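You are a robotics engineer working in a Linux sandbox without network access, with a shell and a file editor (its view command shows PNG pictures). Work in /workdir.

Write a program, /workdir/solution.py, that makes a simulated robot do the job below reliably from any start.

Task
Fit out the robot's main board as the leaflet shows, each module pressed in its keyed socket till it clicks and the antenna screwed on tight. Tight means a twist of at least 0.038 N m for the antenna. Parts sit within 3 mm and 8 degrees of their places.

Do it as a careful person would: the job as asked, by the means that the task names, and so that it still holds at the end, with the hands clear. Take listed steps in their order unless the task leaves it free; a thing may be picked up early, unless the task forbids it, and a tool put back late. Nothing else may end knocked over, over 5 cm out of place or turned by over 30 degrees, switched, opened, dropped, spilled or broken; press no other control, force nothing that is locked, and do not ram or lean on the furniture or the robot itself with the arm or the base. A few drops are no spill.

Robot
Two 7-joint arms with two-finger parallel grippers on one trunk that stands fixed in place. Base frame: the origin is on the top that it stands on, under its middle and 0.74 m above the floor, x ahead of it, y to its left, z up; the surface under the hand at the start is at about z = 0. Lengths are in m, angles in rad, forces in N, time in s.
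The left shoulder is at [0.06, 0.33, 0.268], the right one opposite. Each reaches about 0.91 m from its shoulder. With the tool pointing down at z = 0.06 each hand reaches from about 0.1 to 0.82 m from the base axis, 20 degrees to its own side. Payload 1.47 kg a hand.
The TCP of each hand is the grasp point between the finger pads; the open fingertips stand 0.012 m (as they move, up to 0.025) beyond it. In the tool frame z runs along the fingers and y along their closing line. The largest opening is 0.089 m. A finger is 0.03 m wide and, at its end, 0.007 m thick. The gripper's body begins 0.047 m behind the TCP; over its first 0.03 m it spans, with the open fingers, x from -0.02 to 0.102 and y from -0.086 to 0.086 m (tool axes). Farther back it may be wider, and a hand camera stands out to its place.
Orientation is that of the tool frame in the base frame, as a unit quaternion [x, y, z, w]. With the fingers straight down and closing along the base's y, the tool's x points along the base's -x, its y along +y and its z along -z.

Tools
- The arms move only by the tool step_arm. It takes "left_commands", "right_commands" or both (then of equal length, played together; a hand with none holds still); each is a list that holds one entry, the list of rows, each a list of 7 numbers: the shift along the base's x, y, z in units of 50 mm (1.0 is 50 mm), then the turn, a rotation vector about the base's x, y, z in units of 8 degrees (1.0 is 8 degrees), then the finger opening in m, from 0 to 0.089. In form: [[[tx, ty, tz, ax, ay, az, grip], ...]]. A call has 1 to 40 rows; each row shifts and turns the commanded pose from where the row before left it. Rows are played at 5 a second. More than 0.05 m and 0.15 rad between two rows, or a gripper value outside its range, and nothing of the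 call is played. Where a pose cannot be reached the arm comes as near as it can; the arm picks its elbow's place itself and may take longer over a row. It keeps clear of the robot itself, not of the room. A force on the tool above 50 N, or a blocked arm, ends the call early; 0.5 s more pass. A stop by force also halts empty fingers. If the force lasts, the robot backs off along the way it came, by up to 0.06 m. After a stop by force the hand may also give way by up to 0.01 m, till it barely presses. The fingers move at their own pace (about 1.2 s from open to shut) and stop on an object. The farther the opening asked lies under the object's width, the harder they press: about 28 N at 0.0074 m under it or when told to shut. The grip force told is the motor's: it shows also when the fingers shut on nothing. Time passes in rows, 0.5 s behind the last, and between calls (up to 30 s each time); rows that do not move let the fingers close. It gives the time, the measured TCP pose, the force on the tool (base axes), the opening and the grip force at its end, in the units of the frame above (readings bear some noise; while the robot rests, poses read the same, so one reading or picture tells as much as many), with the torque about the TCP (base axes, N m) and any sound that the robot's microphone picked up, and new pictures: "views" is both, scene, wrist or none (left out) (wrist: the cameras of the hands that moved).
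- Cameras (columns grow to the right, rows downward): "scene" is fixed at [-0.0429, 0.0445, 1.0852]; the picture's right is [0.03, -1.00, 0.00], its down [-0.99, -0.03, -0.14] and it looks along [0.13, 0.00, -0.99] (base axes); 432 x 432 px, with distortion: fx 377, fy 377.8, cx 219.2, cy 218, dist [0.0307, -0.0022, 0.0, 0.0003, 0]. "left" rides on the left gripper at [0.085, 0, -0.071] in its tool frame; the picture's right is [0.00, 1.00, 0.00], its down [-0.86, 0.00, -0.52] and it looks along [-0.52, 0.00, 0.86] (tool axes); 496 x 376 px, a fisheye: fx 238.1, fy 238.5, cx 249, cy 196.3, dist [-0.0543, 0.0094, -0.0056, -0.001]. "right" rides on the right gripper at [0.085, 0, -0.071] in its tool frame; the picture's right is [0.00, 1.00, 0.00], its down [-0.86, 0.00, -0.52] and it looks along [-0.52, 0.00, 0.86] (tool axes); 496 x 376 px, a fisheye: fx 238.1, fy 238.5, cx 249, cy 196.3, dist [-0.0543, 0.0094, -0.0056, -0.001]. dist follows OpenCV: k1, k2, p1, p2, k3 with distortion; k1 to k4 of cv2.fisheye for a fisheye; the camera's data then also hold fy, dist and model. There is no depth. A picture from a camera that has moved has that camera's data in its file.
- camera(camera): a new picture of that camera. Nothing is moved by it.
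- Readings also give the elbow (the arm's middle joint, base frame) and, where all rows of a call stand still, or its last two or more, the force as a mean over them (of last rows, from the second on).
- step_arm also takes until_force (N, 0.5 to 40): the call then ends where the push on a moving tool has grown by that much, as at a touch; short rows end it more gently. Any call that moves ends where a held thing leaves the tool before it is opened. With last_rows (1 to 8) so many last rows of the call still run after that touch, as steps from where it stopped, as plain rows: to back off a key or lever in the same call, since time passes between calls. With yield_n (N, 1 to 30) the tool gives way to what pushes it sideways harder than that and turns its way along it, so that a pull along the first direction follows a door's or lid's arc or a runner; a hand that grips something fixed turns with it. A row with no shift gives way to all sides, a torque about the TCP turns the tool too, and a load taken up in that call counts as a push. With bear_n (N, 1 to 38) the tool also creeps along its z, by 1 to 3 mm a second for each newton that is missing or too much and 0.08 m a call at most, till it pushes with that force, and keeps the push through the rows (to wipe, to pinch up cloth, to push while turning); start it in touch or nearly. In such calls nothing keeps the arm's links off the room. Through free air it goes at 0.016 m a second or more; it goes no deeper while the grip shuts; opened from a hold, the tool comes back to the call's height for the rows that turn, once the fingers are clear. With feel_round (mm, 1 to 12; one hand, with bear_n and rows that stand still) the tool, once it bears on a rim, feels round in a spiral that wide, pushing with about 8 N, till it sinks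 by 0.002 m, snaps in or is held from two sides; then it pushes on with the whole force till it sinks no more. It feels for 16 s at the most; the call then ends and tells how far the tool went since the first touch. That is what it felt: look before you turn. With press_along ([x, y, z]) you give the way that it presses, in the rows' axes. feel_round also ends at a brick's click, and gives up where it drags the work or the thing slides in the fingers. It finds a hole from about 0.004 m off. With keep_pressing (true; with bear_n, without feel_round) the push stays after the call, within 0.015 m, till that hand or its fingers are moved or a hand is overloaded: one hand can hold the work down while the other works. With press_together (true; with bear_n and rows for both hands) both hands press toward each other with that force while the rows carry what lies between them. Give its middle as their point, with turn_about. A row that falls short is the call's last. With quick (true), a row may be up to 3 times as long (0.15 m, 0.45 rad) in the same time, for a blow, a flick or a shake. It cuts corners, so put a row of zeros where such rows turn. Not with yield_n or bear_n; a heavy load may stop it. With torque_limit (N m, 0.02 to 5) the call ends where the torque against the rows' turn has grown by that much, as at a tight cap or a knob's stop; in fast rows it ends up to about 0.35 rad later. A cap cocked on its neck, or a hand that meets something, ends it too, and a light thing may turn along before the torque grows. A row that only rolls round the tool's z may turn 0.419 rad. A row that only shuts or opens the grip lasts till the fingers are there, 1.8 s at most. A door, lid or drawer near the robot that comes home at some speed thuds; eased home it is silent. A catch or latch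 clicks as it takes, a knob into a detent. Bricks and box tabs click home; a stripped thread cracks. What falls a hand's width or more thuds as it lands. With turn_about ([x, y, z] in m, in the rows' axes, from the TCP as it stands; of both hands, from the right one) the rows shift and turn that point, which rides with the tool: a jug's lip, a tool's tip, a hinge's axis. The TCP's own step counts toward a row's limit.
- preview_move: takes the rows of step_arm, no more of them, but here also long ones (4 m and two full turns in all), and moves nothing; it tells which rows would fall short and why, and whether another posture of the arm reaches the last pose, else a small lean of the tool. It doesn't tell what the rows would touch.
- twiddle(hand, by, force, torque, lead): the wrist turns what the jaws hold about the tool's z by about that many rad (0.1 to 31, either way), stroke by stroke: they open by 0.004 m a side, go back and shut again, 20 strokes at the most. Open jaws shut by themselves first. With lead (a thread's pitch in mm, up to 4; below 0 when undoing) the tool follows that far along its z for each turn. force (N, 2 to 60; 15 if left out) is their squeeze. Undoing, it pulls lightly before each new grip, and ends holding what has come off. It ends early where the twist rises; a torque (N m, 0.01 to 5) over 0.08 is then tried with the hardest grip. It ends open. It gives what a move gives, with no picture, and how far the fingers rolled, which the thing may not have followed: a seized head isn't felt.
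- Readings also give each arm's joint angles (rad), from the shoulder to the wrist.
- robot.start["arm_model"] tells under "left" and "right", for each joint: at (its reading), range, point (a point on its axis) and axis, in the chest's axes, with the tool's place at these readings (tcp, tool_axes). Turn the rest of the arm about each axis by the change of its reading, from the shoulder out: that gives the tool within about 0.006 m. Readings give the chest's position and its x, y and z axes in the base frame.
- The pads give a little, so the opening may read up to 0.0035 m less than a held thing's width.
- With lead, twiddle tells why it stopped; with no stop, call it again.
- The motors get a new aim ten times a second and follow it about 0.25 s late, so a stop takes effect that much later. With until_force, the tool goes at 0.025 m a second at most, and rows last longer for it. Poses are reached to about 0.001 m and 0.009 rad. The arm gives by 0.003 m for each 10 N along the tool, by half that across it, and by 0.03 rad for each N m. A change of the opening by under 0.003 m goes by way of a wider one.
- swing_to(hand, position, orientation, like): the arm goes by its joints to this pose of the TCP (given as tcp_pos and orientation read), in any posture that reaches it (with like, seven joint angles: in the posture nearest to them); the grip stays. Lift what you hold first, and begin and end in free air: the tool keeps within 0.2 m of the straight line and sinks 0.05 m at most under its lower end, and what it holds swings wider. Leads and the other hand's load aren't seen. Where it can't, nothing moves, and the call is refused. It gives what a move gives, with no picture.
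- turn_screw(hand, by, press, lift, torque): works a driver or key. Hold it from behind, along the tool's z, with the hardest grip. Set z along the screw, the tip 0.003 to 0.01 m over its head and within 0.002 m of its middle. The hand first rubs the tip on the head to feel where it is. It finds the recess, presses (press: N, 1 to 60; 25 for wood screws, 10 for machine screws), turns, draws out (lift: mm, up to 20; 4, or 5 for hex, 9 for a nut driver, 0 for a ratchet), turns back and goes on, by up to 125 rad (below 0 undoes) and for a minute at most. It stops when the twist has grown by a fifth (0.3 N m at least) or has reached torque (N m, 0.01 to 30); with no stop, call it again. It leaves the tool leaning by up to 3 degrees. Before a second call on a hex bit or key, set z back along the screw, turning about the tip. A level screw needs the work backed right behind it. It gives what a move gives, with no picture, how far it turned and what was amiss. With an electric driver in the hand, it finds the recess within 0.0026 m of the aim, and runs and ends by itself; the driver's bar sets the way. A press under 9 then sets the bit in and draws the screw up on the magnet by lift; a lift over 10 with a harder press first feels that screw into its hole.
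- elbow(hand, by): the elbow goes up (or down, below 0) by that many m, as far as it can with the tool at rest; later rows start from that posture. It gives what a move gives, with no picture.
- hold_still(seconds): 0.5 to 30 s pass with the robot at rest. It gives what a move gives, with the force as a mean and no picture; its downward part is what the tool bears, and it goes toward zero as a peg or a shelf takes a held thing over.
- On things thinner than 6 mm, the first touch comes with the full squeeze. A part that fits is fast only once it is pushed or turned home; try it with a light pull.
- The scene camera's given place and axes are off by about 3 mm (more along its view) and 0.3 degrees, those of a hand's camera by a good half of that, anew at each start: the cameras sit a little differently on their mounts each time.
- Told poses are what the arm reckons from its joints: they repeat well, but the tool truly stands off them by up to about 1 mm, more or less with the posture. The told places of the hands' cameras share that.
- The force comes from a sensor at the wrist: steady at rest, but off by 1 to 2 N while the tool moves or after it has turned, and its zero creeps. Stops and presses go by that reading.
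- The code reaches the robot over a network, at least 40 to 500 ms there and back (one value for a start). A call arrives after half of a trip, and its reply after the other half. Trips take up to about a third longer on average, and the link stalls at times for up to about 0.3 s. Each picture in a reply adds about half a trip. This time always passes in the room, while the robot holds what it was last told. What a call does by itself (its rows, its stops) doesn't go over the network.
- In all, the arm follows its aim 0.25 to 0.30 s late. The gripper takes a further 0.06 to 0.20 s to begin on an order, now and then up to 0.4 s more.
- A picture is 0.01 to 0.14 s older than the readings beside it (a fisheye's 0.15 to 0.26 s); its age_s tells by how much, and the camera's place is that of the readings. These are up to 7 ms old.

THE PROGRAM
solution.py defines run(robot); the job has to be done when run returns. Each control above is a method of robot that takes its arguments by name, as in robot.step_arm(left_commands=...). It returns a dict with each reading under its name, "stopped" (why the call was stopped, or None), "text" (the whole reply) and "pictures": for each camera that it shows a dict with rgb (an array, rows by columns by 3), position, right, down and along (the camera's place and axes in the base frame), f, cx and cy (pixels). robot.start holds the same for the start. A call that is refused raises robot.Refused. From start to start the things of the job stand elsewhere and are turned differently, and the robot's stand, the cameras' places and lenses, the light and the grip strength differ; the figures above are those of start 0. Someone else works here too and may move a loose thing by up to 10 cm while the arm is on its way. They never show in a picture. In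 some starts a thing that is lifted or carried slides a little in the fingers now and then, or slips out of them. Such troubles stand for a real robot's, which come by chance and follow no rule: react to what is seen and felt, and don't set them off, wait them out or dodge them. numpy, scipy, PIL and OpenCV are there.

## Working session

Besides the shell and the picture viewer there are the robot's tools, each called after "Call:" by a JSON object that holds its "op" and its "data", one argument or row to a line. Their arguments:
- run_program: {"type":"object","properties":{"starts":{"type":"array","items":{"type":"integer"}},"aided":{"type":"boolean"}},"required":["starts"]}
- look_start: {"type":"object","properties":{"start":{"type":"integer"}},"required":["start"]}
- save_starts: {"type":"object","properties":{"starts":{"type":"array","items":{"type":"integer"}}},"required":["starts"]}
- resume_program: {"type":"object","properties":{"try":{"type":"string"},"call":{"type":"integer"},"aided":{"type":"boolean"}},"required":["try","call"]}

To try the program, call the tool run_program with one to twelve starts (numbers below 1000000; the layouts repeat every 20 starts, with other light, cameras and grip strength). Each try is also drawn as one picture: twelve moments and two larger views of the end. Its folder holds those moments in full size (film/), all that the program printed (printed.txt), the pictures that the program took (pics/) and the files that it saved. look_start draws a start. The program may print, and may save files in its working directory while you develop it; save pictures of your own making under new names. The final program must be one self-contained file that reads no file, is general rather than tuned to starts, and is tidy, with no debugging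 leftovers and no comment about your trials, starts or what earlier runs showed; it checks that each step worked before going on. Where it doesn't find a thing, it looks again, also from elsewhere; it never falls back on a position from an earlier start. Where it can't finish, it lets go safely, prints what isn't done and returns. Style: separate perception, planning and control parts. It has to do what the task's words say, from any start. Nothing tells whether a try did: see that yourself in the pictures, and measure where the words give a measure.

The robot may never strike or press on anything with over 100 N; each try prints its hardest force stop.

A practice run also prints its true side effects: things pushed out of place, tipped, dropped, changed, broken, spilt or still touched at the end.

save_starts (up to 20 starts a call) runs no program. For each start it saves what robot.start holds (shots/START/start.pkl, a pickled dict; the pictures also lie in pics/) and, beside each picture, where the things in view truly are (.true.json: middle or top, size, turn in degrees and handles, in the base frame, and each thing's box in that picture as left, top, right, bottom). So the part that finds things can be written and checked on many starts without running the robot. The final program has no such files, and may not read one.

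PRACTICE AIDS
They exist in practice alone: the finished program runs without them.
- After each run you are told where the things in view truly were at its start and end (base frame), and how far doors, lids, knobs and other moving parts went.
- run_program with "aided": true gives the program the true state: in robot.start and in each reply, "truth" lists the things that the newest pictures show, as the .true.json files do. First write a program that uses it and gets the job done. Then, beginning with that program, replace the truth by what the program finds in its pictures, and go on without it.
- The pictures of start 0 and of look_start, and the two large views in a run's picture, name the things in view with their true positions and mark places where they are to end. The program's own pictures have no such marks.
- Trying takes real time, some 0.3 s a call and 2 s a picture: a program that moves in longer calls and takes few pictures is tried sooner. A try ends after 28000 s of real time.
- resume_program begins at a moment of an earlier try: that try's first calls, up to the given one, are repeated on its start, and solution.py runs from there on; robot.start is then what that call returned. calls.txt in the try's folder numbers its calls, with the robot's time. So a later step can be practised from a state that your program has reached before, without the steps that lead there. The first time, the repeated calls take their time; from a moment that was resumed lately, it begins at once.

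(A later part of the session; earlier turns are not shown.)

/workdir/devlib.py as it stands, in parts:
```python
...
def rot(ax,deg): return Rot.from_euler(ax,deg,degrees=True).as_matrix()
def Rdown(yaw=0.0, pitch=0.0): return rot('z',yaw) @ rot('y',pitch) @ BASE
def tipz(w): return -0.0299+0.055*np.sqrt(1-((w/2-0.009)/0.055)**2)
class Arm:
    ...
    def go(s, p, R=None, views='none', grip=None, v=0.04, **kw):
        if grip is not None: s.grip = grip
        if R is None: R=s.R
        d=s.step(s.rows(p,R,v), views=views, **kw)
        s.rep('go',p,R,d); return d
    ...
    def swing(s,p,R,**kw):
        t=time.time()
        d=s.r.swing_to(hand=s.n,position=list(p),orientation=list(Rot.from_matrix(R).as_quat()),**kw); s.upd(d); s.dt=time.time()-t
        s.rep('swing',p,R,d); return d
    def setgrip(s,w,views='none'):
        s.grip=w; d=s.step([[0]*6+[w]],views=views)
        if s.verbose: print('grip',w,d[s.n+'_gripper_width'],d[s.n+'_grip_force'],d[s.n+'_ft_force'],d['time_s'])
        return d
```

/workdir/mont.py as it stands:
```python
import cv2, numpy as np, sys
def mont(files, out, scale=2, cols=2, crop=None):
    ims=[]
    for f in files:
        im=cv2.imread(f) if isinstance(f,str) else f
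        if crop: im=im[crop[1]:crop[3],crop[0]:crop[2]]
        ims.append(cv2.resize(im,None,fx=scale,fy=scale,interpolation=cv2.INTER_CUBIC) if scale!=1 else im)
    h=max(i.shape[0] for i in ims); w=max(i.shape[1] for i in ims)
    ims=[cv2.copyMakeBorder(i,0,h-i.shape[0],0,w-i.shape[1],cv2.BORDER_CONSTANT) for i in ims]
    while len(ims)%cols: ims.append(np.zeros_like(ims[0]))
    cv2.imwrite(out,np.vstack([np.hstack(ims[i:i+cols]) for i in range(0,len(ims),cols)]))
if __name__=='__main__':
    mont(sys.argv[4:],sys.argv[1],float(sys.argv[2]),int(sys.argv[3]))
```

Call:
{"op": "run_program", "data": {
  "starts": [9],
  "aided": true
}}

```text
start 9: the program ran to its end; ended at 37 s after 27 calls; force stops 0; side effects: mod fuse is still touched; picture: runs/005_start9/film.png
truly, at the start (base frame, m): gyro module middle [0.393, -0.079, 0.008], turned 95.0 degrees; processor board middle [0.504, -0.228, 0.013], turned 95.0 degrees; fuse middle [0.091, 0.189, 0.014], turned -119.0 degrees; fuse middle [0.461, 0.206, 0.014], turned -135.0 degrees; relay middle [0.253, -0.098, 0.018], turned -95.0 degrees; capacitor middle [0.164, -0.107, 0.023], turned -83.0 degrees; capacitor middle [0.183, 0.034, 0.023], turned -39.0 degrees; driver card middle [0.523, 0.341, 0.021], turned 15.0 degrees; driver card middle [0.467, 0.098, 0.021], turned -172.0 degrees; driver card middle [0.195, 0.126, 0.021], turned 102.0 degrees; driver card middle [0.129, 0.139, 0.021], turned 35.0 degrees; radio module middle [0.479, -0.026, 0.013], turned -85.0 degrees; antenna middle [0.302, -0.249, 0.038], turned -90.0 degrees; leaflet middle [0.636, 0.063, 0.133], turned -98.0 degrees
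truly, at the end (base frame, m): processor board middle [0.504, -0.228, 0.013], turned 95.0 degrees; fuse middle [0.091, 0.189, 0.014], turned -119.0 degrees; fuse middle [0.33, -0.001, 0.299], turned 180.0 degrees; relay middle [0.253, -0.098, 0.018], turned -95.0 degrees; capacitor middle [0.183, 0.034, 0.023], turned -39.0 degrees; driver card middle [0.523, 0.341, 0.021], turned 15.0 degrees; driver card middle [0.467, 0.098, 0.021], turned -172.0 degrees; driver card middle [0.195, 0.126, 0.021], turned 102.0 degrees; driver card middle [0.129, 0.139, 0.021], turned 35.0 degrees; radio module middle [0.479, -0.026, 0.013], turned -85.0 degrees; leaflet middle [0.636, 0.063, 0.133], turned -98.0 degrees
go left err [-0.6  0.  -0.4] [-0.2 -0.2  0.1] None 1.2 F [0.0, 0.2, 0.0] w 0.0888 rt 1.0
every row is in reach
go right err [ 0.9 -0.2  0.4] [ 0.2 -0.  -0.3] None 5.8 F [0.7, 0.0, 0.1] w 0.0888 rt 2.3
[1.087, 0.424, -0.599, 2.642, 2.295, 2.222, -2.836]
go left err [-0.3  0.3  0.3] [ 0.1  0.4 -0.1] None 7.9 F [-0.1, -0.6, -1.1] w 0.0295 rt 1.8
go left err [0.5 0.2 0.2] [ 0.  -0.1 -0.2] None 8.9 F [0.2, -0.8, -0.9] w 0.0295 rt 0.7
grip 0.0 0.0084 28.0 [0.4, -0.8, -0.8] 10.4
go left err [ 0.1 -0.5 -0.2] [0.  0.3 0.3] None 11.4 F [0.1, -0.6, -1.2] w 0.0084 rt 1.7
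go left err [-0.6  0.3 -0.4] [ 0.1 -0.1 -0.3] None 13.5 F [0.5, 0.2, -0.8] w 0.0084 rt 3.0
go left err [1.3 0.4 1.1] [-0.3 -0.1 -0.1] None 16.1 F [0.3, 0.2, 0.0] w 0.0084 rt 2.9
cam 1.2964134216308594 
go left err [-0.4 -1.7 -0.5] [-0.3  0.   0.2] None 19.1 F [0.4, -0.5, -1.2] w 0.0084 rt 3.2
cam 1.5938727855682373 dict_keys(['stopped', 'text', 'taken', 'truth', 'pictures'])
go left err [-0.3 -0.4  0.1] [0.  0.2 0.2] None 21.4 F [0.3, -1.3, -1.6] w 0.0084 rt 2.9
cam 1.2597696781158447 
go left err [-0.3  0.7 -0.4] [-0.1  0.  -0.2] None 23.6 F [0.6, -2.0, -2.4] w 0.0084 rt 3.1
cam 1.249027967453003 
go left err [-0.1  0.1  0.1] [-0.1  0.1 -0.2] None 25.7 F [0.6, -2.0, -2.3] w 0.0084 rt 1.6
cam 1.1532235145568848 
go left err [0.5 0.2 0.1] [0.3 0.  0.1] None 27.7 F [-0.8, -5.6, -2.9] w 0.0084 rt 1.4
cam 0.9846475124359131 
go left err [ 0.4 -0.5  0.2] [0.2 0.3 0.2] None 31.1 F [-0.3, -4.0, -2.4] w 0.0084 rt 2.4
cam 1.1783881187438965 
go left err [ 0.5 -0.2  0.2] [ 0.   0.2 -0.2] None 34.5 F [0.7, -0.5, -0.5] w 0.0084 rt 2.5
cam 0.9875280857086182 
go left err [-0.7 -0.3 -1. ] [-0.2 -0.3 -0. ] None 36.5 F [0.9, 0.3, -0.5] w 0.0084 rt 1.5
cam 1.1408436298370361
```

```bash
cd /workdir && python3 -c "
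import cv2,glob,pickle
from mont import mont
log=pickle.load(open('runs/005_start9/log.pkl','rb'))
mont([cv2.rotate(l[3]['pictures']['right']['rgb'][:,:,::-1].copy(),cv2.ROTATE_180) for l in log],'v/a.png',1,3)
print(log[0][3]['text'], log[0][3]['taken'])
"
```

```text
taken 
```

View /workdir/v/a.png

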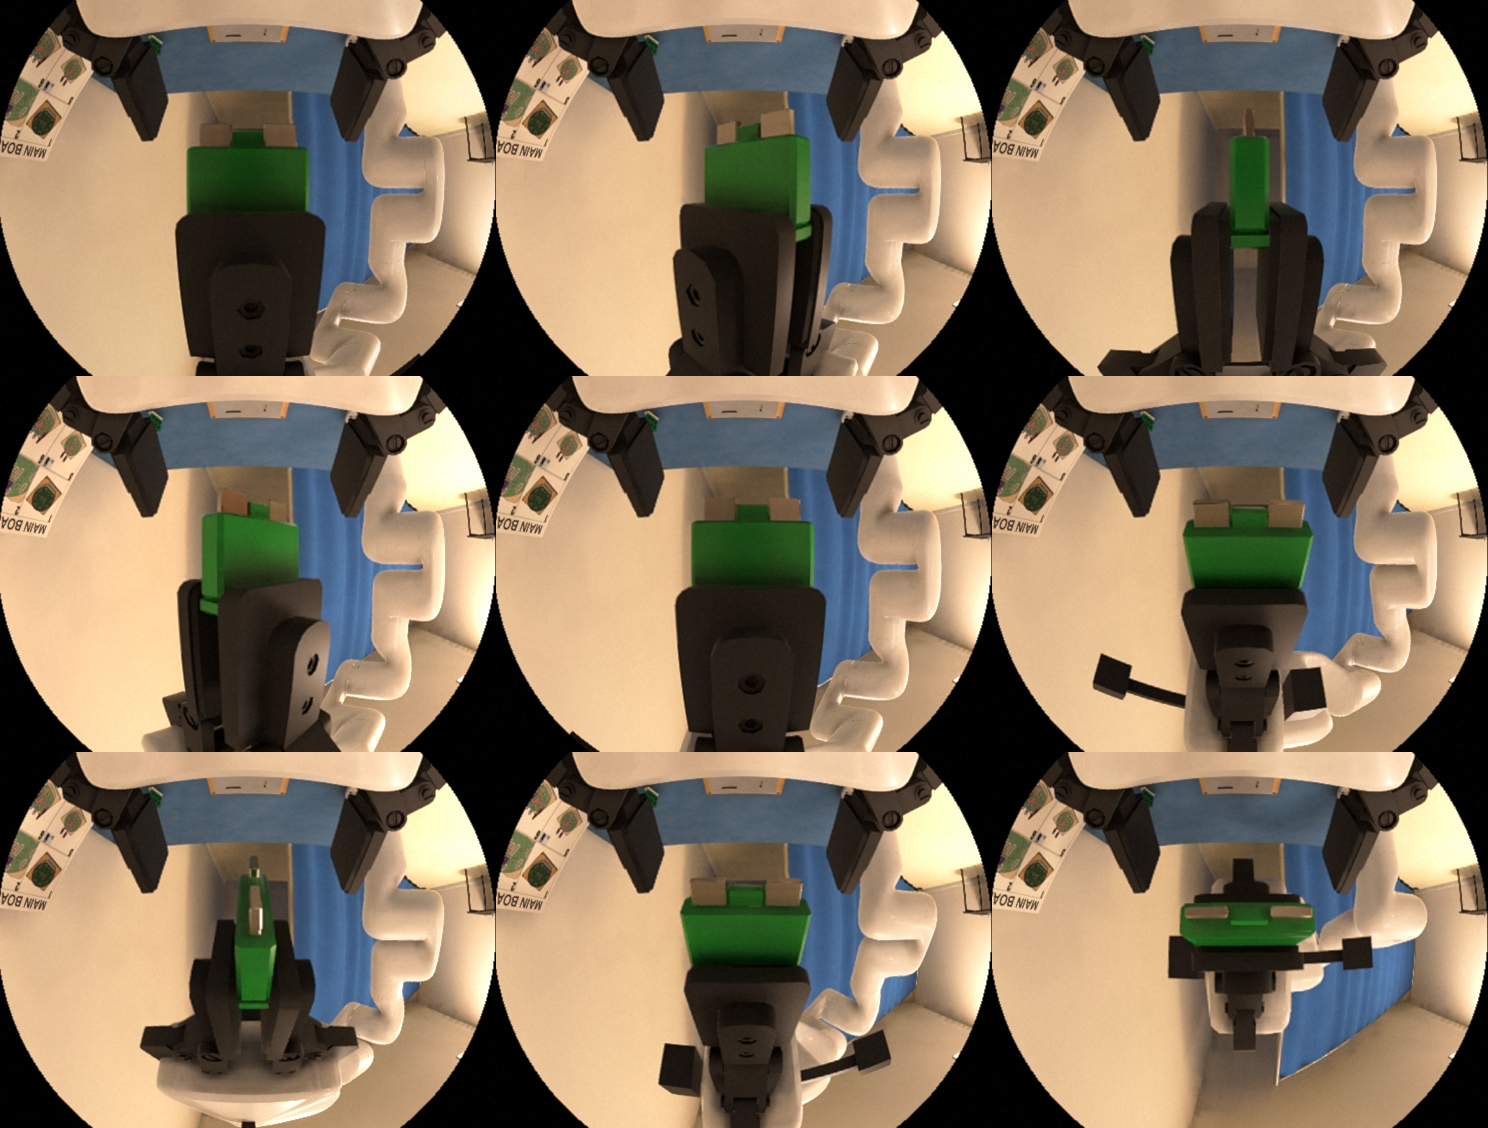

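```bash
cd /workdir && cat > solution.py <<'EOF'
import sys; sys.path.insert(0,'/workdir')
from devlib import *
def run(robot):
    L, Rr = Arm(robot,'left'), Arm(robot,'right'); L.verbose=Rr.verbose=False
    log=[]
    truth=robot.start['truth']
    S=np.array([0.33,0.05,0.30])
    z=np.array([0,0.856,0.517]); x=np.array([0,-0.517,0.856]); Rv=np.column_stack([x,np.cross(z,x),z])
    def viewer(dist): Rr.go(S+np.array([0,-dist,0])-Rv@np.array([0.085,0,-0.071]),Rv,v=0.05)
    L.go([0.35,0.3,0.3],Rdown()); viewer(0.2)
    def snap(tag):
        d=robot.camera(camera='right'); log.append((tag,L.p,L.R,L.last['left_gripper_width'],d['pictures']['right'])); pickle.dump(log,open('log.pkl','wb'))
    # gripper
    for sp,g in [(0,0.089),(90,0.089),(90,0.04),(90,0.01),(180,0.089)]:
        L.go(S+[0,0.03,-0.07],Rdown(sp),grip=g); L.setgrip(g); snap('gripper')
    for name,near,axis,depth,dist in [('driver card',(0.467,0.098),0,0.007,0.07),('gyro module',(0.39,-0.08),0,0.004,0.05),('radio module',(0.48,-0.03),0,0.013,0.055),
            ('relay',(0.25,-0.1),1,0.006,0.06),('capacitor',(0.183,0.034),0,0.007,0.07),('processor board',(0.5,-0.23),0,0.012,0.08),('antenna',(0.3,-0.25),0,0.012,0.07)]:
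        viewer(0.42 if near[1]<-0.05 else 0.3)
        t=min([t for t in truth if t['name']==name],key=lambda t:np.hypot(t['centre'][0]-near[0],t['centre'][1]-near[1]))
        c=np.array(t['centre']); w=t['size'][axis]; yaw=(t['yaw']+(90 if axis==0 else 0)+60)%180-60
        R=Rdown(yaw); zt=t['foot_top_z'][1]-depth+tipz(w)
        L.go([0.35,0.15,0.2],R,grip=min(0.089,w+0.012),v=0.05)
        L.go([c[0],c[1],0.13],R,v=0.05)
        d=L.go([c[0],c[1],zt],R,views='wrist'); log.append((name+' pre',L.p,L.R,t,d['pictures']['left']))
        d=L.setgrip(0.0); print(name,t,'yaw',yaw,'width',d['left_gripper_width'],'z',L.p[2])
        d=L.go([c[0],c[1],0.13],R,views='wrist'); log.append((name+' held',L.p,L.R,d['left_gripper_width'],d['pictures']['left']))
        off=zt-c[2]
        L.go([0.33,0.15,0.33],Rdown(),v=0.05)
        viewer(dist)
        for tilt,spins in [(0,[-45,0,90,180,270]),(40,[225,45]),(85,[0])]:
            if name=='antenna': spins=[0]
            for sp in spins:
                if sp==-45: continue
                Rs=rot('x',-tilt)@Rdown(sp)
                if sp==270: L.go(S-Rdown(225)[:,2]*off,Rdown(225))
                if sp==45: L.go(S-Rs[:,2]*off,rot('x',-tilt)@Rdown(135))
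                L.go(S-Rs[:,2]*off,Rs); snap(name)
        viewer(0.42 if near[1]<-0.05 else 0.3)
        L.go([0.35,0.15,0.25],R,v=0.05)
        L.go([c[0],c[1],0.13],R,v=0.05)
        L.go([c[0],c[1],zt+0.001],R)
        L.setgrip(min(0.089,w+0.012))
        L.go([c[0],c[1],0.2],R,v=0.05)
EOF
```

```text
(no output)
```

Call:
{"op": "run_program", "data": {
  "starts": [9],
  "aided": true
}}

```text
start 9: the program ran to its end; ended at 360 s after 217 calls; force stops 4, the hardest at 60 N; side effects: none; picture: runs/006_start9/film.png
truly, at the start (base frame, m): gyro module middle [0.393, -0.079, 0.008], turned 95.0 degrees; processor board middle [0.504, -0.228, 0.013], turned 95.0 degrees; fuse middle [0.091, 0.189, 0.014], turned -119.0 degrees; fuse middle [0.461, 0.206, 0.014], turned -135.0 degrees; relay middle [0.253, -0.098, 0.018], turned -95.0 degrees; capacitor middle [0.164, -0.107, 0.023], turned -83.0 degrees; capacitor middle [0.183, 0.034, 0.023], turned -39.0 degrees; driver card middle [0.523, 0.341, 0.021], turned 15.0 degrees; driver card middle [0.467, 0.098, 0.021], turned -172.0 degrees; driver card middle [0.195, 0.126, 0.021], turned 102.0 degrees; driver card middle [0.129, 0.139, 0.021], turned 35.0 degrees; radio module middle [0.479, -0.026, 0.013], turned -85.0 degrees; antenna middle [0.302, -0.249, 0.038], turned -90.0 degrees; leaflet middle [0.636, 0.063, 0.133], turned -98.0 degrees
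truly, at the end (base frame, m): gyro module middle [0.392, -0.079, 0.008], turned 95.0 degrees; processor board middle [0.5, -0.234, 0.013], turned 94.0 degrees; fuse middle [0.091, 0.189, 0.014], turned -119.0 degrees; fuse middle [0.461, 0.206, 0.014], turned -135.0 degrees; relay middle [0.252, -0.098, 0.018], turned -95.0 degrees; capacitor middle [0.164, -0.107, 0.023], turned -83.0 degrees; capacitor middle [0.183, 0.033, 0.023], turned -38.0 degrees; driver card middle [0.523, 0.341, 0.021], turned 15.0 degrees; driver card middle [0.467, 0.098, 0.021], turned -172.0 degrees; driver card middle [0.195, 0.126, 0.021], turned 102.0 degrees; driver card middle [0.129, 0.139, 0.021], turned 35.0 degrees; radio module middle [0.479, -0.026, 0.013], turned -85.0 degrees; antenna middle [0.302, -0.249, 0.038], turned -90.0 degrees; leaflet middle [0.636, 0.063, 0.133], turned -98.0 degrees
driver card {'name': 'driver card', 'centre': [0.467, 0.098, 0.021], 'size': [0.011, 0.04, 0.041], 'yaw': -172.0, 'tilt': 0, 'foot_top_z': [0.0, 0.042]} yaw 98.0 width 0.0113 z 0.0599
gyro module {'name': 'gyro module', 'centre': [0.393, -0.079, 0.008], 'size': [0.016, 0.022, 0.016], 'yaw': 95.0, 'tilt': 0, 'foot_top_z': [0.0, 0.016]} yaw 5.0 width 0.0161 z 0.038
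radio module {'name': 'radio module', 'centre': [0.479, -0.026, 0.013], 'size': [0.022, 0.028, 0.026], 'yaw': -85.0, 'tilt': 0, 'foot_top_z': [0.0, 0.026]} yaw 5.0 width 0.0221 z 0.0376
relay {'name': 'relay', 'centre': [0.253, -0.098, 0.018], 'size': [0.022, 0.018, 0.028], 'yaw': -95.0, 'tilt': 0, 'foot_top_z': [0.004, 0.032]} yaw 85.0 width 0.018 z 0.0521
capacitor {'name': 'capacitor', 'centre': [0.183, 0.034, 0.023], 'size': [0.024, 0.024, 0.046], 'yaw': -39.0, 'tilt': 0, 'foot_top_z': [0.0, 0.046]} yaw 51.0 width 0.0228 z 0.0645
processor board {'name': 'processor board', 'centre': [0.504, -0.228, 0.013], 'size': [0.046, 0.06, 0.026], 'yaw': 95.0, 'tilt': 0, 'foot_top_z': [0.0, 0.026]} yaw 5.0 width 0.0389 z 0.0377
antenna {'name': 'antenna', 'centre': [0.302, -0.249, 0.038], 'size': [0.013, 0.013, 0.055], 'yaw': -90.0, 'tilt': 0, 'foot_top_z': [0.011, 0.066]} yaw 0.0 width 0.0 z 0.1022
```

```bash
cd /workdir && python3 -c "
import cv2,glob,pickle
from mont import mont
log=pickle.load(open('runs/006_start9/log.pkl','rb'))
g=lambda n:[l[4]['rgb'][:,:,::-1].copy() for l in log if l[0]==n]
mont(g('gripper')+[cv2.imread('runs/006_start9/film/'+sorted(__import__('os').listdir('runs/006_start9/film'))[1])[:376,:496]],'v/a.png',1.2,3)
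mont(g('driver card')+g('gyro module'),'v/b.png',1.5,5,crop=(130,70,370,310))
print([ (l[0],l[1]) for l in log if 'pre' in l[0]])
"; ls runs/006_start9/film; grep -n -i stop runs/006_start9/calls.txt | head
```

```text
[('driver card pre', array([0.4668, 0.0971, 0.0604])), ('gyro module pre', array([ 0.3934, -0.0792,  0.0382])), ('radio module pre', array([ 0.4783, -0.0257,  0.0374])), ('relay pre', array([ 0.2534, -0.0977,  0.0522])), ('capacitor pre', array([0.1831, 0.0343, 0.0642])), ('processor board pre', array([ 0.504 , -0.2276,  0.0384])), ('antenna pre', array([ 0.3059, -0.2291,  0.1022]))]
00_0s.png
01_23s.png
02_42s.png
03_67s.png
04_86s.png
05_112s.png
06_134s.png
07_175s.png
08_208s.png
09_258s.png
10_306s.png
11_360s.png
```

View /workdir/v/a.png

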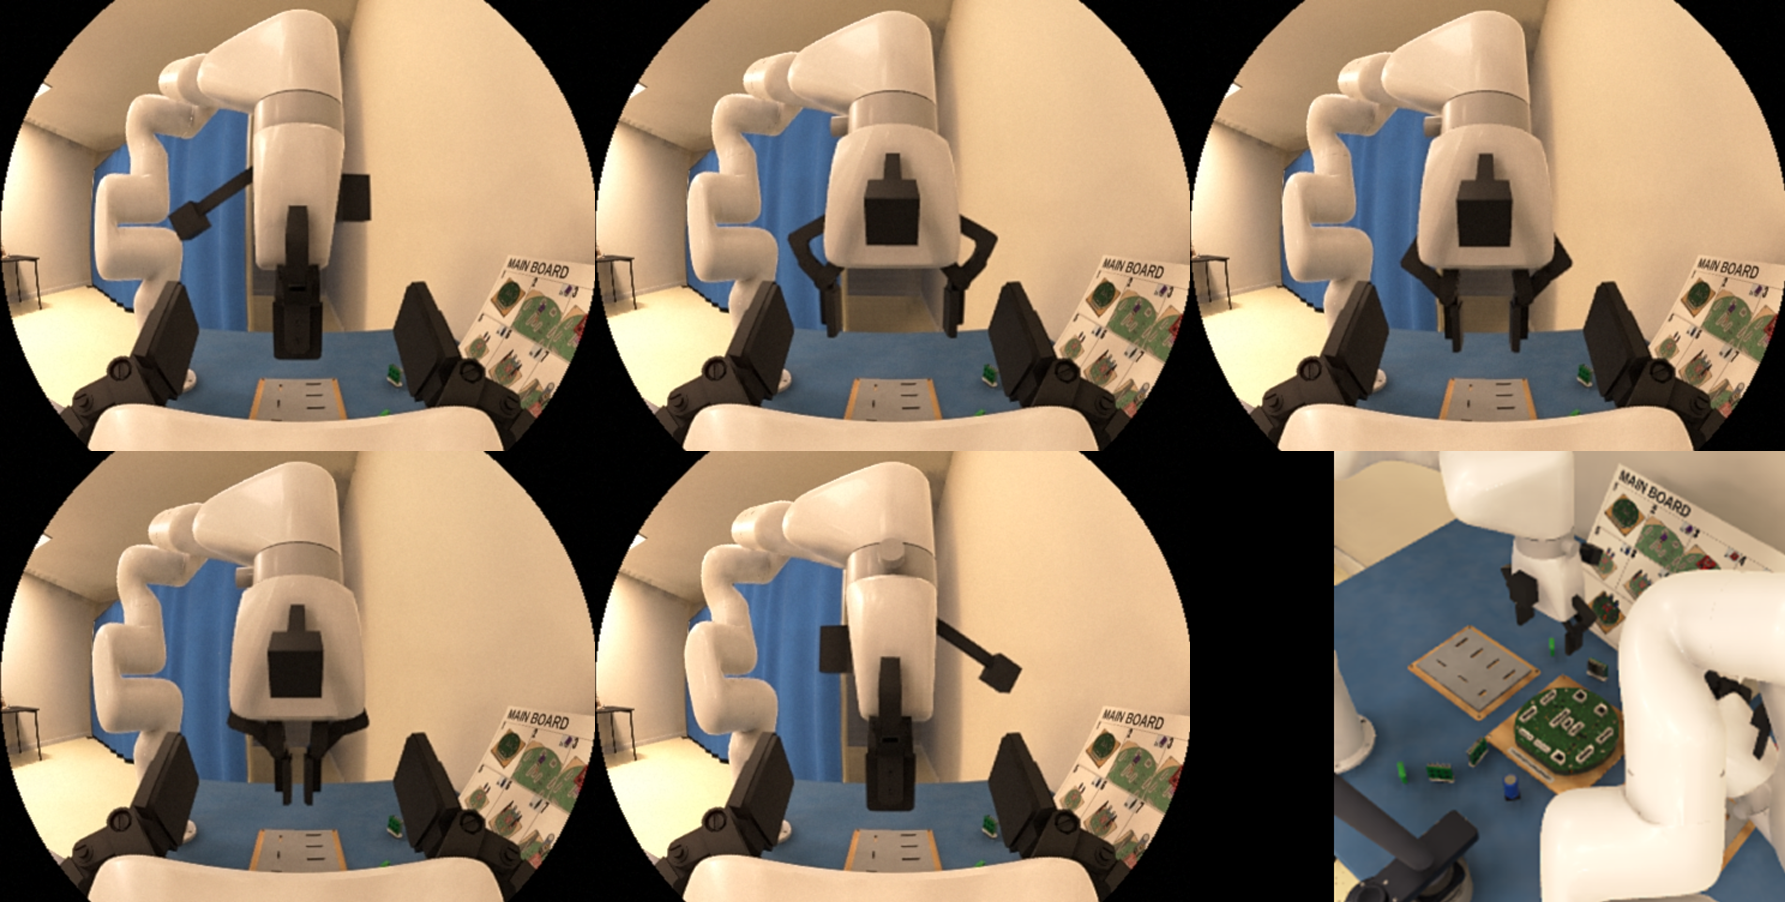

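View /workdir/v/b.png

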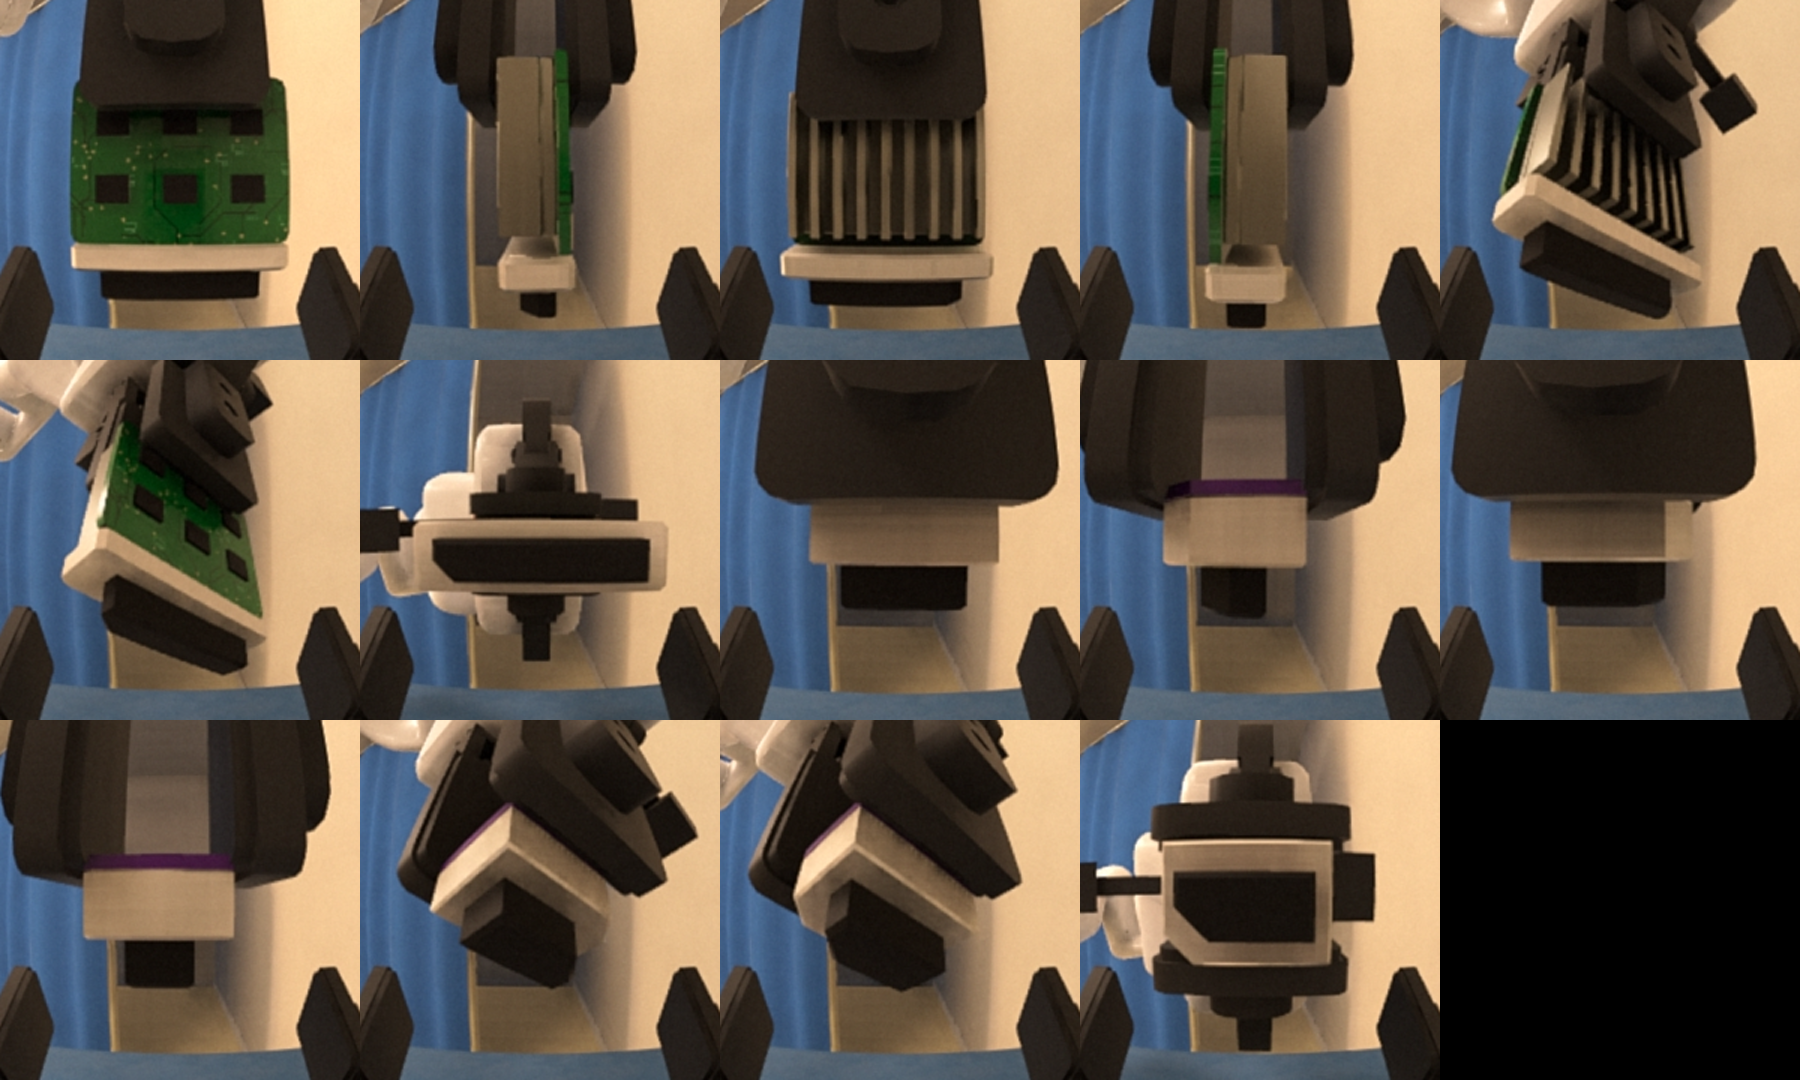

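```bash
cd /workdir && python3 -c "
import cv2,glob,pickle,numpy as np
from mont import mont
log=pickle.load(open('runs/006_start9/log.pkl','rb'))
gam=lambda im:(255*(im/255.)**0.7).astype(np.uint8)
g=lambda n:[gam(l[4]['rgb'][:,:,::-1].copy()) for l in log if l[0]==n]
mont(g('radio module')+g('relay')+g('capacitor')+g('processor board'),'v/b.png',1.15,7,crop=(130,70,370,310))
mont([gam(cv2.rotate(l[4]['rgb'][:,:,::-1].copy(),cv2.ROTATE_180)) for l in log if 'pre' in l[0] or 'held' in l[0]][:12],'v/a.png',1.7,6,crop=(160,60,340,260))
"
```

```text
(no output)
```

View /workdir/v/b.png

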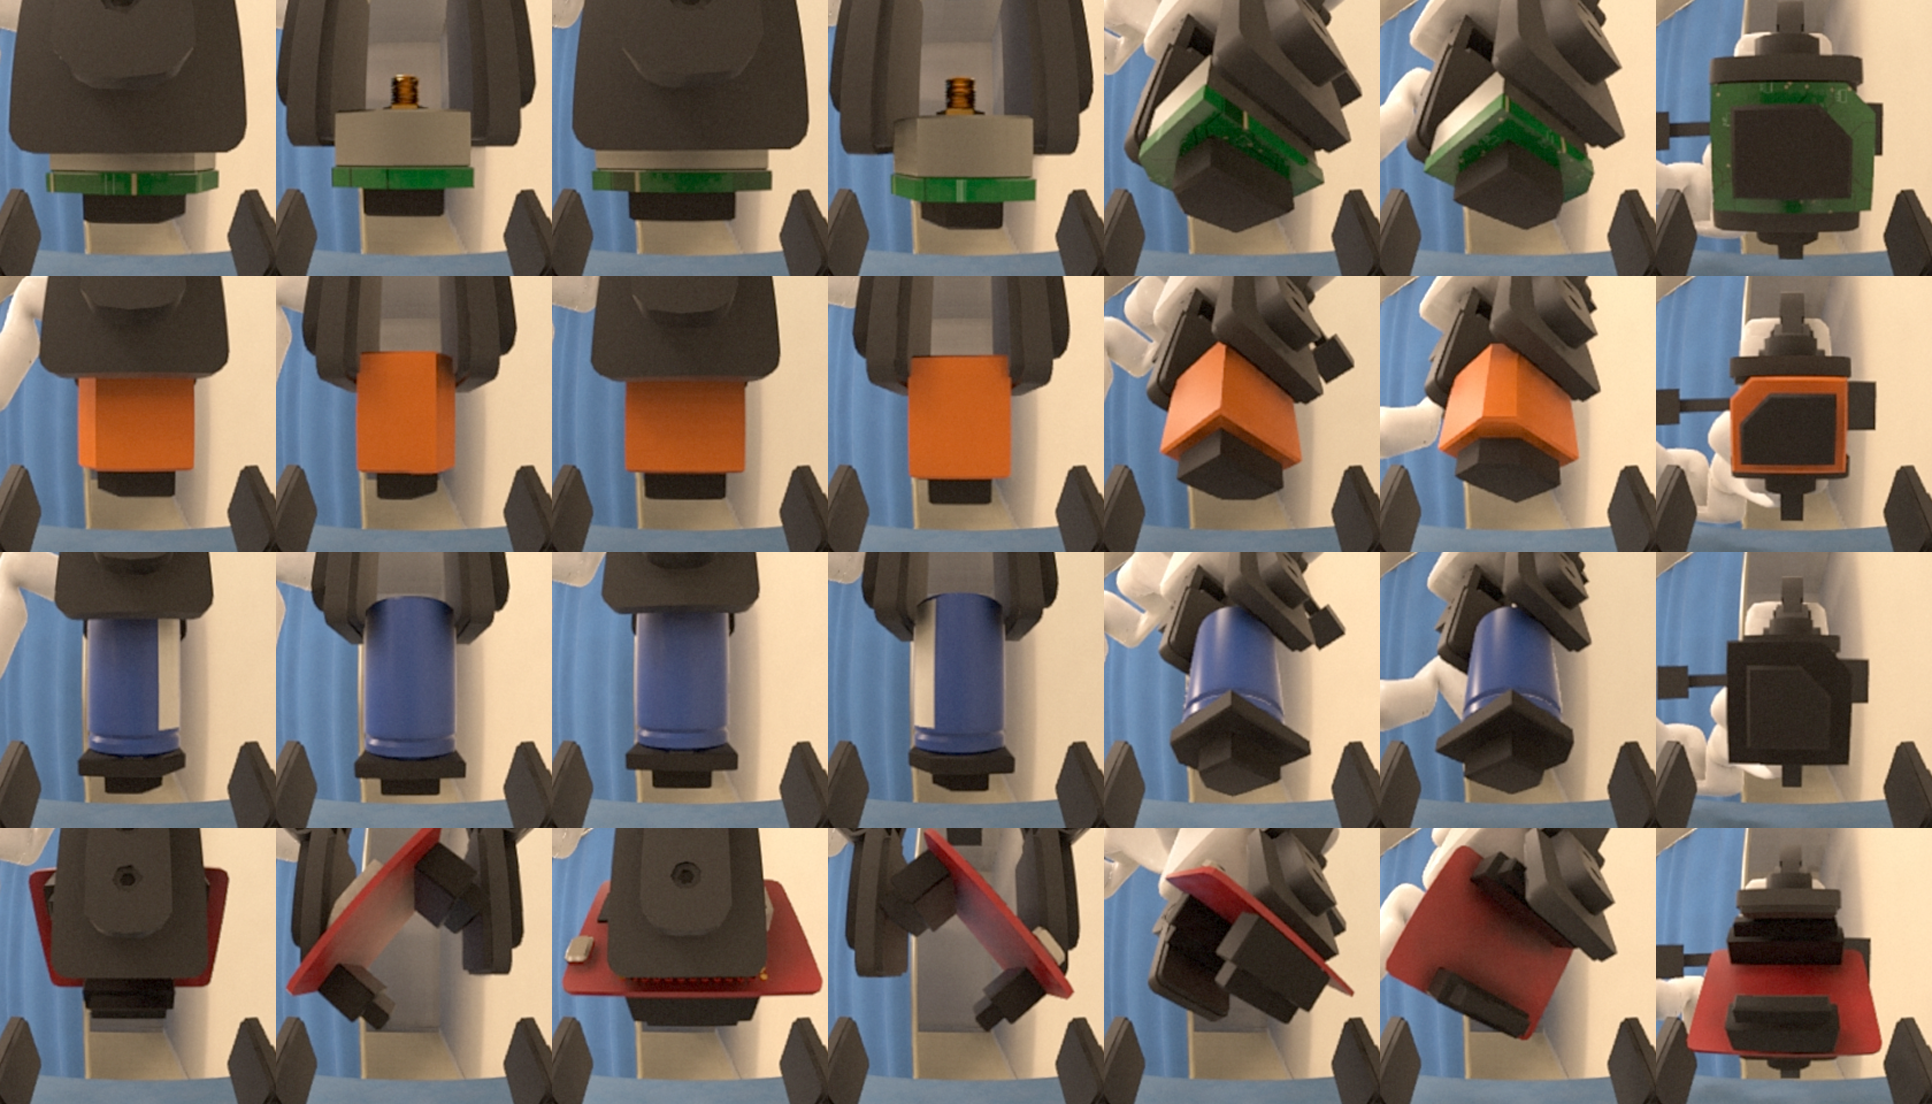

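View /workdir/v/a.png

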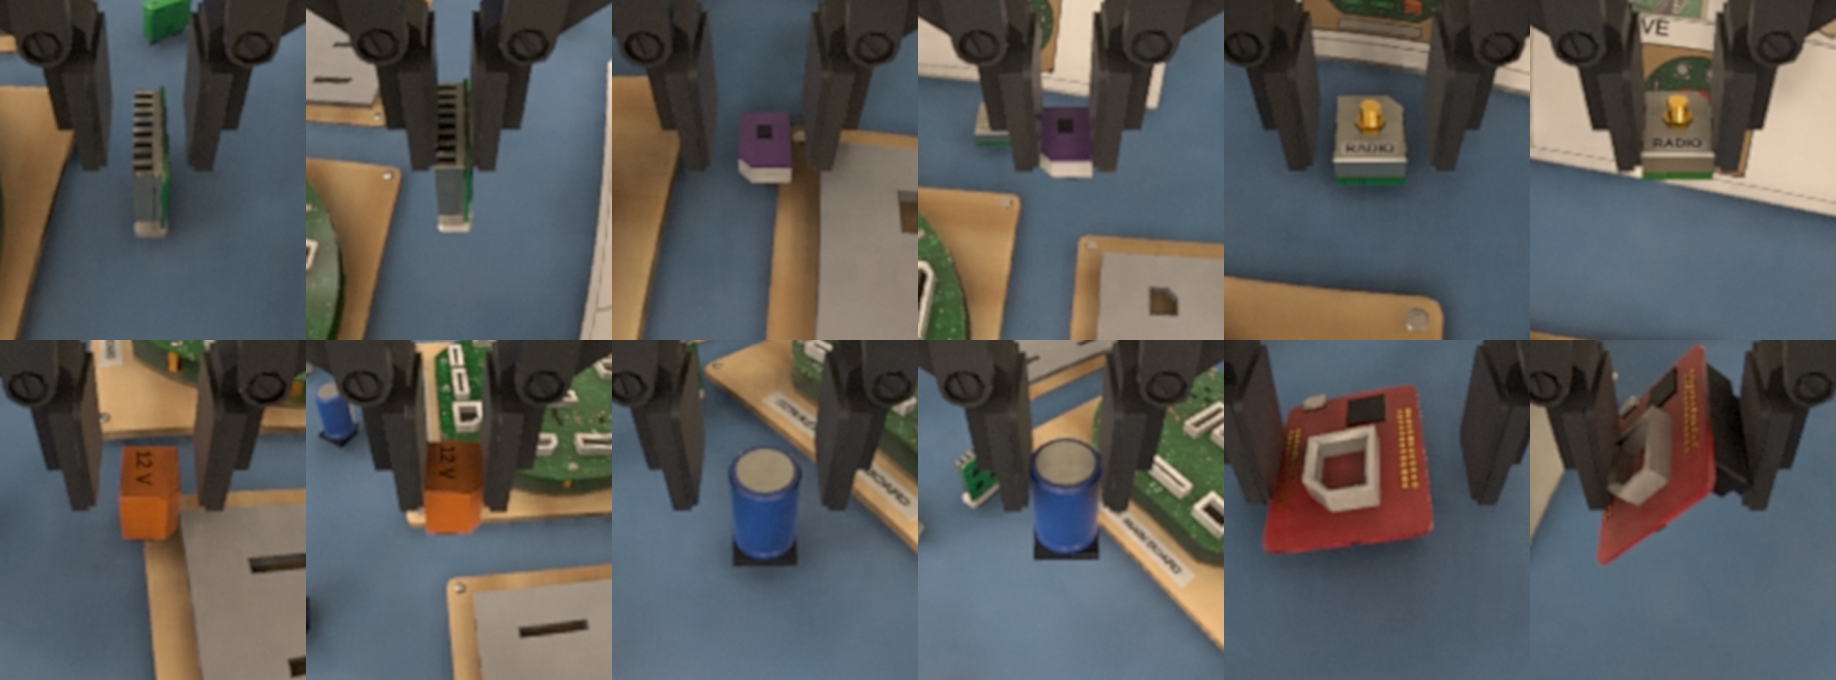

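```bash
cd /workdir
cat > camlib.py <<'EOF'
import numpy as np, cv2
class Cam:
    def __init__(s,p):
        s.rgb=p['rgb']; s.pos=np.array(p['position'],float)
        R=np.array([p['right'],p['down'],p['along']],float); u,_,vt=np.linalg.svd(R); s.R=u@vt
        s.fx,s.fy,s.cx,s.cy=p['f'],p['fy'],p['cx'],p['cy']; s.k=np.array(p['dist']); s.model=p['model']
    def proj(s,P):
        q=(np.asarray(P)-s.pos)@s.R.T; r=np.hypot(q[...,0],q[...,1])+1e-12
        if s.model=='fisheye':
            t=np.arctan2(r,q[...,2]); t2=t*t; k=s.k
            d=t*(1+t2*(k[0]+t2*(k[1]+t2*(k[2]+t2*k[3]))))/r
            return np.stack([s.cx+s.fx*q[...,0]*d,s.cy+s.fy*q[...,1]*d],-1)
        x=q[...,0]/q[...,2]; y=q[...,1]/q[...,2]; r2=x*x+y*y; k=s.k; g=1+k[0]*r2+k[1]*r2*r2
        return np.stack([s.cx+s.fx*(x*g+2*k[2]*x*y+k[3]*(r2+2*x*x)),s.cy+s.fy*(y*g+k[2]*(r2+2*y*y)+2*k[3]*x*y)],-1)
def rect(cam,o,u,v,ur,vr,res,grid=5,gamma=0.7,lab=None):
    """plane picture: u to the right, v up; ranges in mm"""
    us=np.arange(ur[0],ur[1],1/res)+0.5/res; vs=np.arange(vr[1],vr[0],-1/res)-0.5/res
    U,V=np.meshgrid(us,vs); P=np.array(o)+U[...,None]*1e-3*np.array(u)+V[...,None]*1e-3*np.array(v)
    m=cam.proj(P).astype(np.float32)
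    im=cv2.remap(np.ascontiguousarray(cam.rgb[:,:,::-1]),m[...,0],m[...,1],cv2.INTER_CUBIC)
    im=(255*(im/255.)**gamma).astype(np.uint8)
    if grid:
        ov=im.copy(); lab=lab or 2*grid
        for a in np.arange(np.ceil(ur[0]/grid)*grid,ur[1],grid):
            x=int(round((a-ur[0])*res)); cv2.line(ov,(x,0),(x,im.shape[0]),(0,255,255) if a else (0,0,255),1)
        for a in np.arange(np.ceil(vr[0]/grid)*grid,vr[1],grid):
            y=int(round((vr[1]-a)*res)); cv2.line(ov,(0,y),(im.shape[1],y),(0,255,255) if a else (0,0,255),1)
        im=cv2.addWeighted(ov,0.35,im,0.65,0)
        for a in np.arange(np.ceil(ur[0]/lab)*lab,ur[1],lab): cv2.putText(im,'%d'%a,(int((a-ur[0])*res)-8,12),0,0.4,(0,0,255),1)
        for a in np.arange(np.ceil(vr[0]/lab)*lab,vr[1],lab): cv2.putText(im,'%d'%a,(2,int((vr[1]-a)*res)+4),0,0.4,(0,0,255),1)
    return im
EOF
python3 -c "
import pickle,numpy as np,cv2
from camlib import *; from mont import mont
log=pickle.load(open('runs/006_start9/log.pkl','rb'))
g=[l for l in log if l[0]=='gripper']
ims=[]
for i in (0,1,2):
    _,p,R,w,pic=g[i]; c=Cam(pic)
    ims.append(rect(c,p,R[:,0] if i==0 else R[:,1],-R[:,2],(-130,130) if i==0 else (-100,100),(-40,300),2.7,grid=10,lab=20))
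cv2.imwrite('v/a.png',np.hstack(ims))
"
```

```text
(no output)
```

View /workdir/v/a.png

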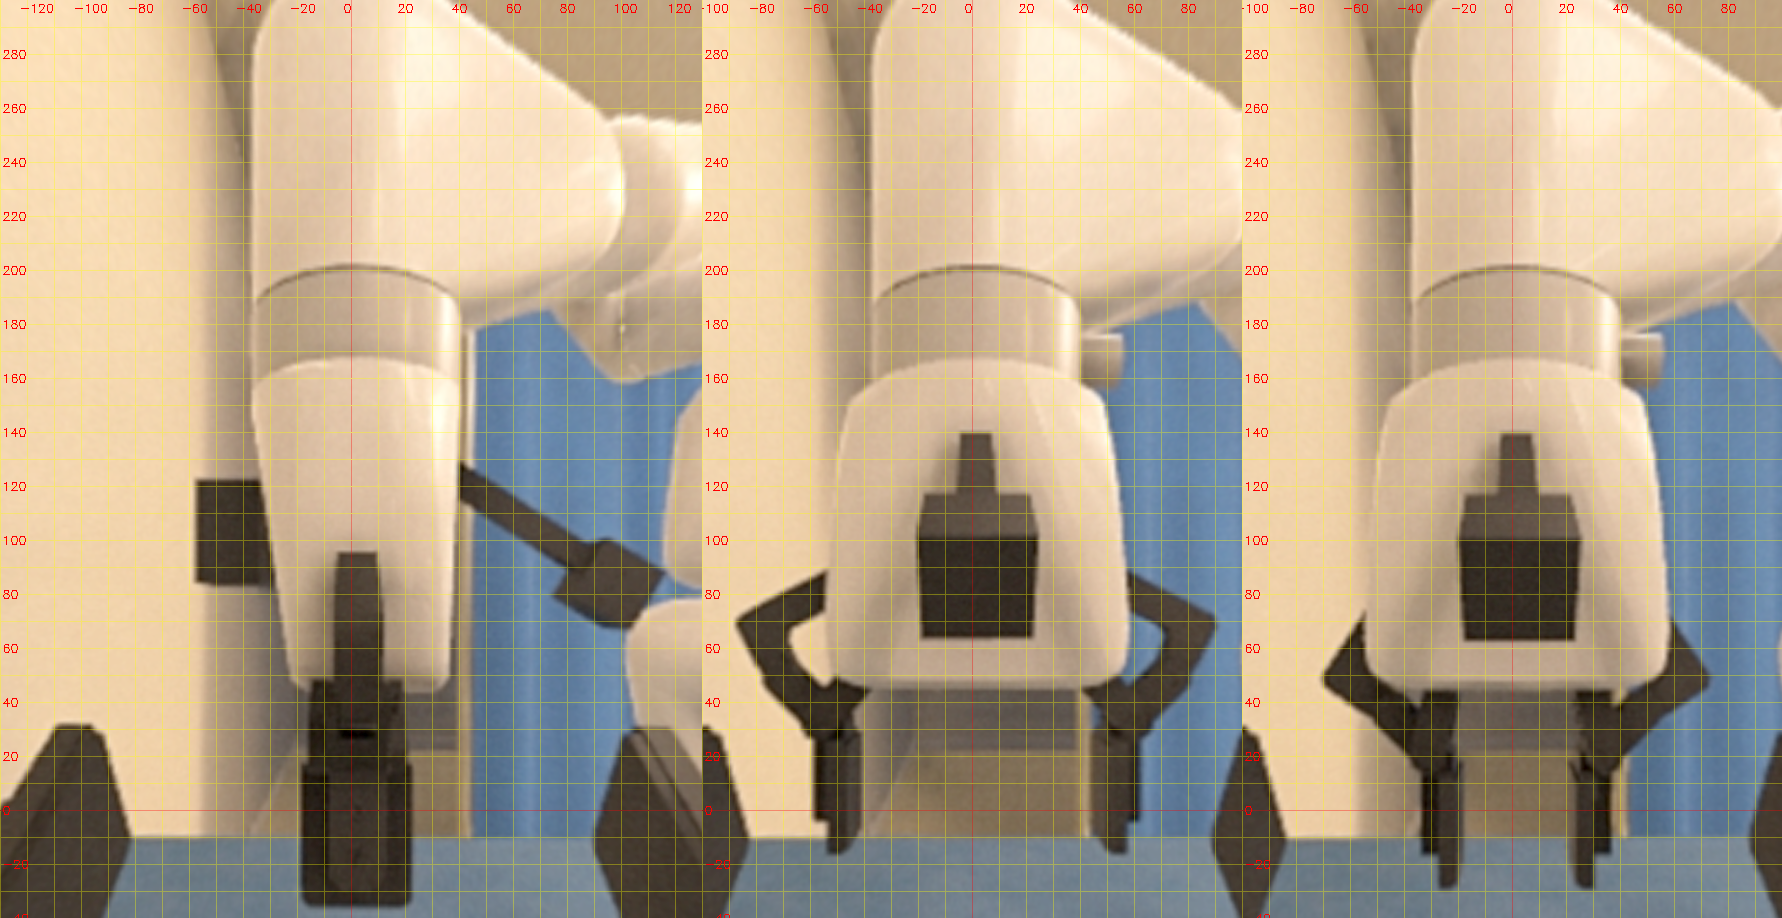

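```bash
cd /workdir && cat > scanviews.py <<'EOF'
import pickle,numpy as np,cv2
from camlib import *; from mont import mont; from devlib import *
log=pickle.load(open('runs/006_start9/log.pkl','rb'))
def views(name):
    """list of (cam, Rpart, origin at plug bottom centre), size"""
    if name=='fuse':
        lg=pickle.load(open('runs/005_start9/log.pkl','rb'))
        size=[0.029,0.008,0.028]; off=0.028-0.007+tipz(0.008)
        return [(Cam(l[3]['pictures']['right']), l[2]@BASE, l[1]+l[2][:,2]*off) for l in lg],size
    pre=[l for l in log if l[0]==name+' pre'][0]; t=pre[3]
    Rp=rot('z',t['yaw']); o=np.array(t['centre']); o[2]=t['foot_top_z'][0]
    Rg=pre[2].T@Rp; Rg=np.round(Rg); og=pre[2].T@(o-pre[1]); og[1]=0
    return [(Cam(l[4]), l[2]@Rg, l[1]+l[2]@og) for l in log if l[0]==name],t['size']
def sheet(name,res,half,idx):
    vs,size=views(name); ims=[]
    for i in idx:
        c,R,o=vs[i]; d=R.T@(c.pos-o); a=np.argmax(abs(d)); s=np.sign(d[a])
        if a==2: im=rect(c,o,R[:,0],-R[:,1],(-half,half),(-half,half),res,grid=2,lab=4); tag='bottom: right=+x down=+y'
        else:
            n=s*R[:,a]; u=np.cross(R[:,2],n); h=size[2]*500
            im=rect(c,o+n*size[a]/2,u,R[:,2],(-half,half),(h-half,h+half),res,grid=2,lab=4); tag='from %s%s right=%s'%('+' if s>0 else '-','xy'[a],np.round(R.T@u))
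        cv2.putText(im,name+' '+tag+' d=%.0f'%(np.linalg.norm(d)*1000),(20,im.shape[0]-8),0,0.45,(255,255,255),1); ims.append(im)
    return ims
if __name__=='__main__':
    mont(sheet('driver card',11,24,[0,1,2,6])+sheet('capacitor',11,24,[0,6]),'v/a.png',1,3)
    mont(sheet('gyro module',16,15,[0,1,6])+sheet('radio module',15,16,[0,1,6])+sheet('relay',15,16,[0,6])+sheet('fuse',14,17,[0,2,8]),'v/b.png',1,4)
EOF
python3 scanviews.py
```

```text
(no output)
```

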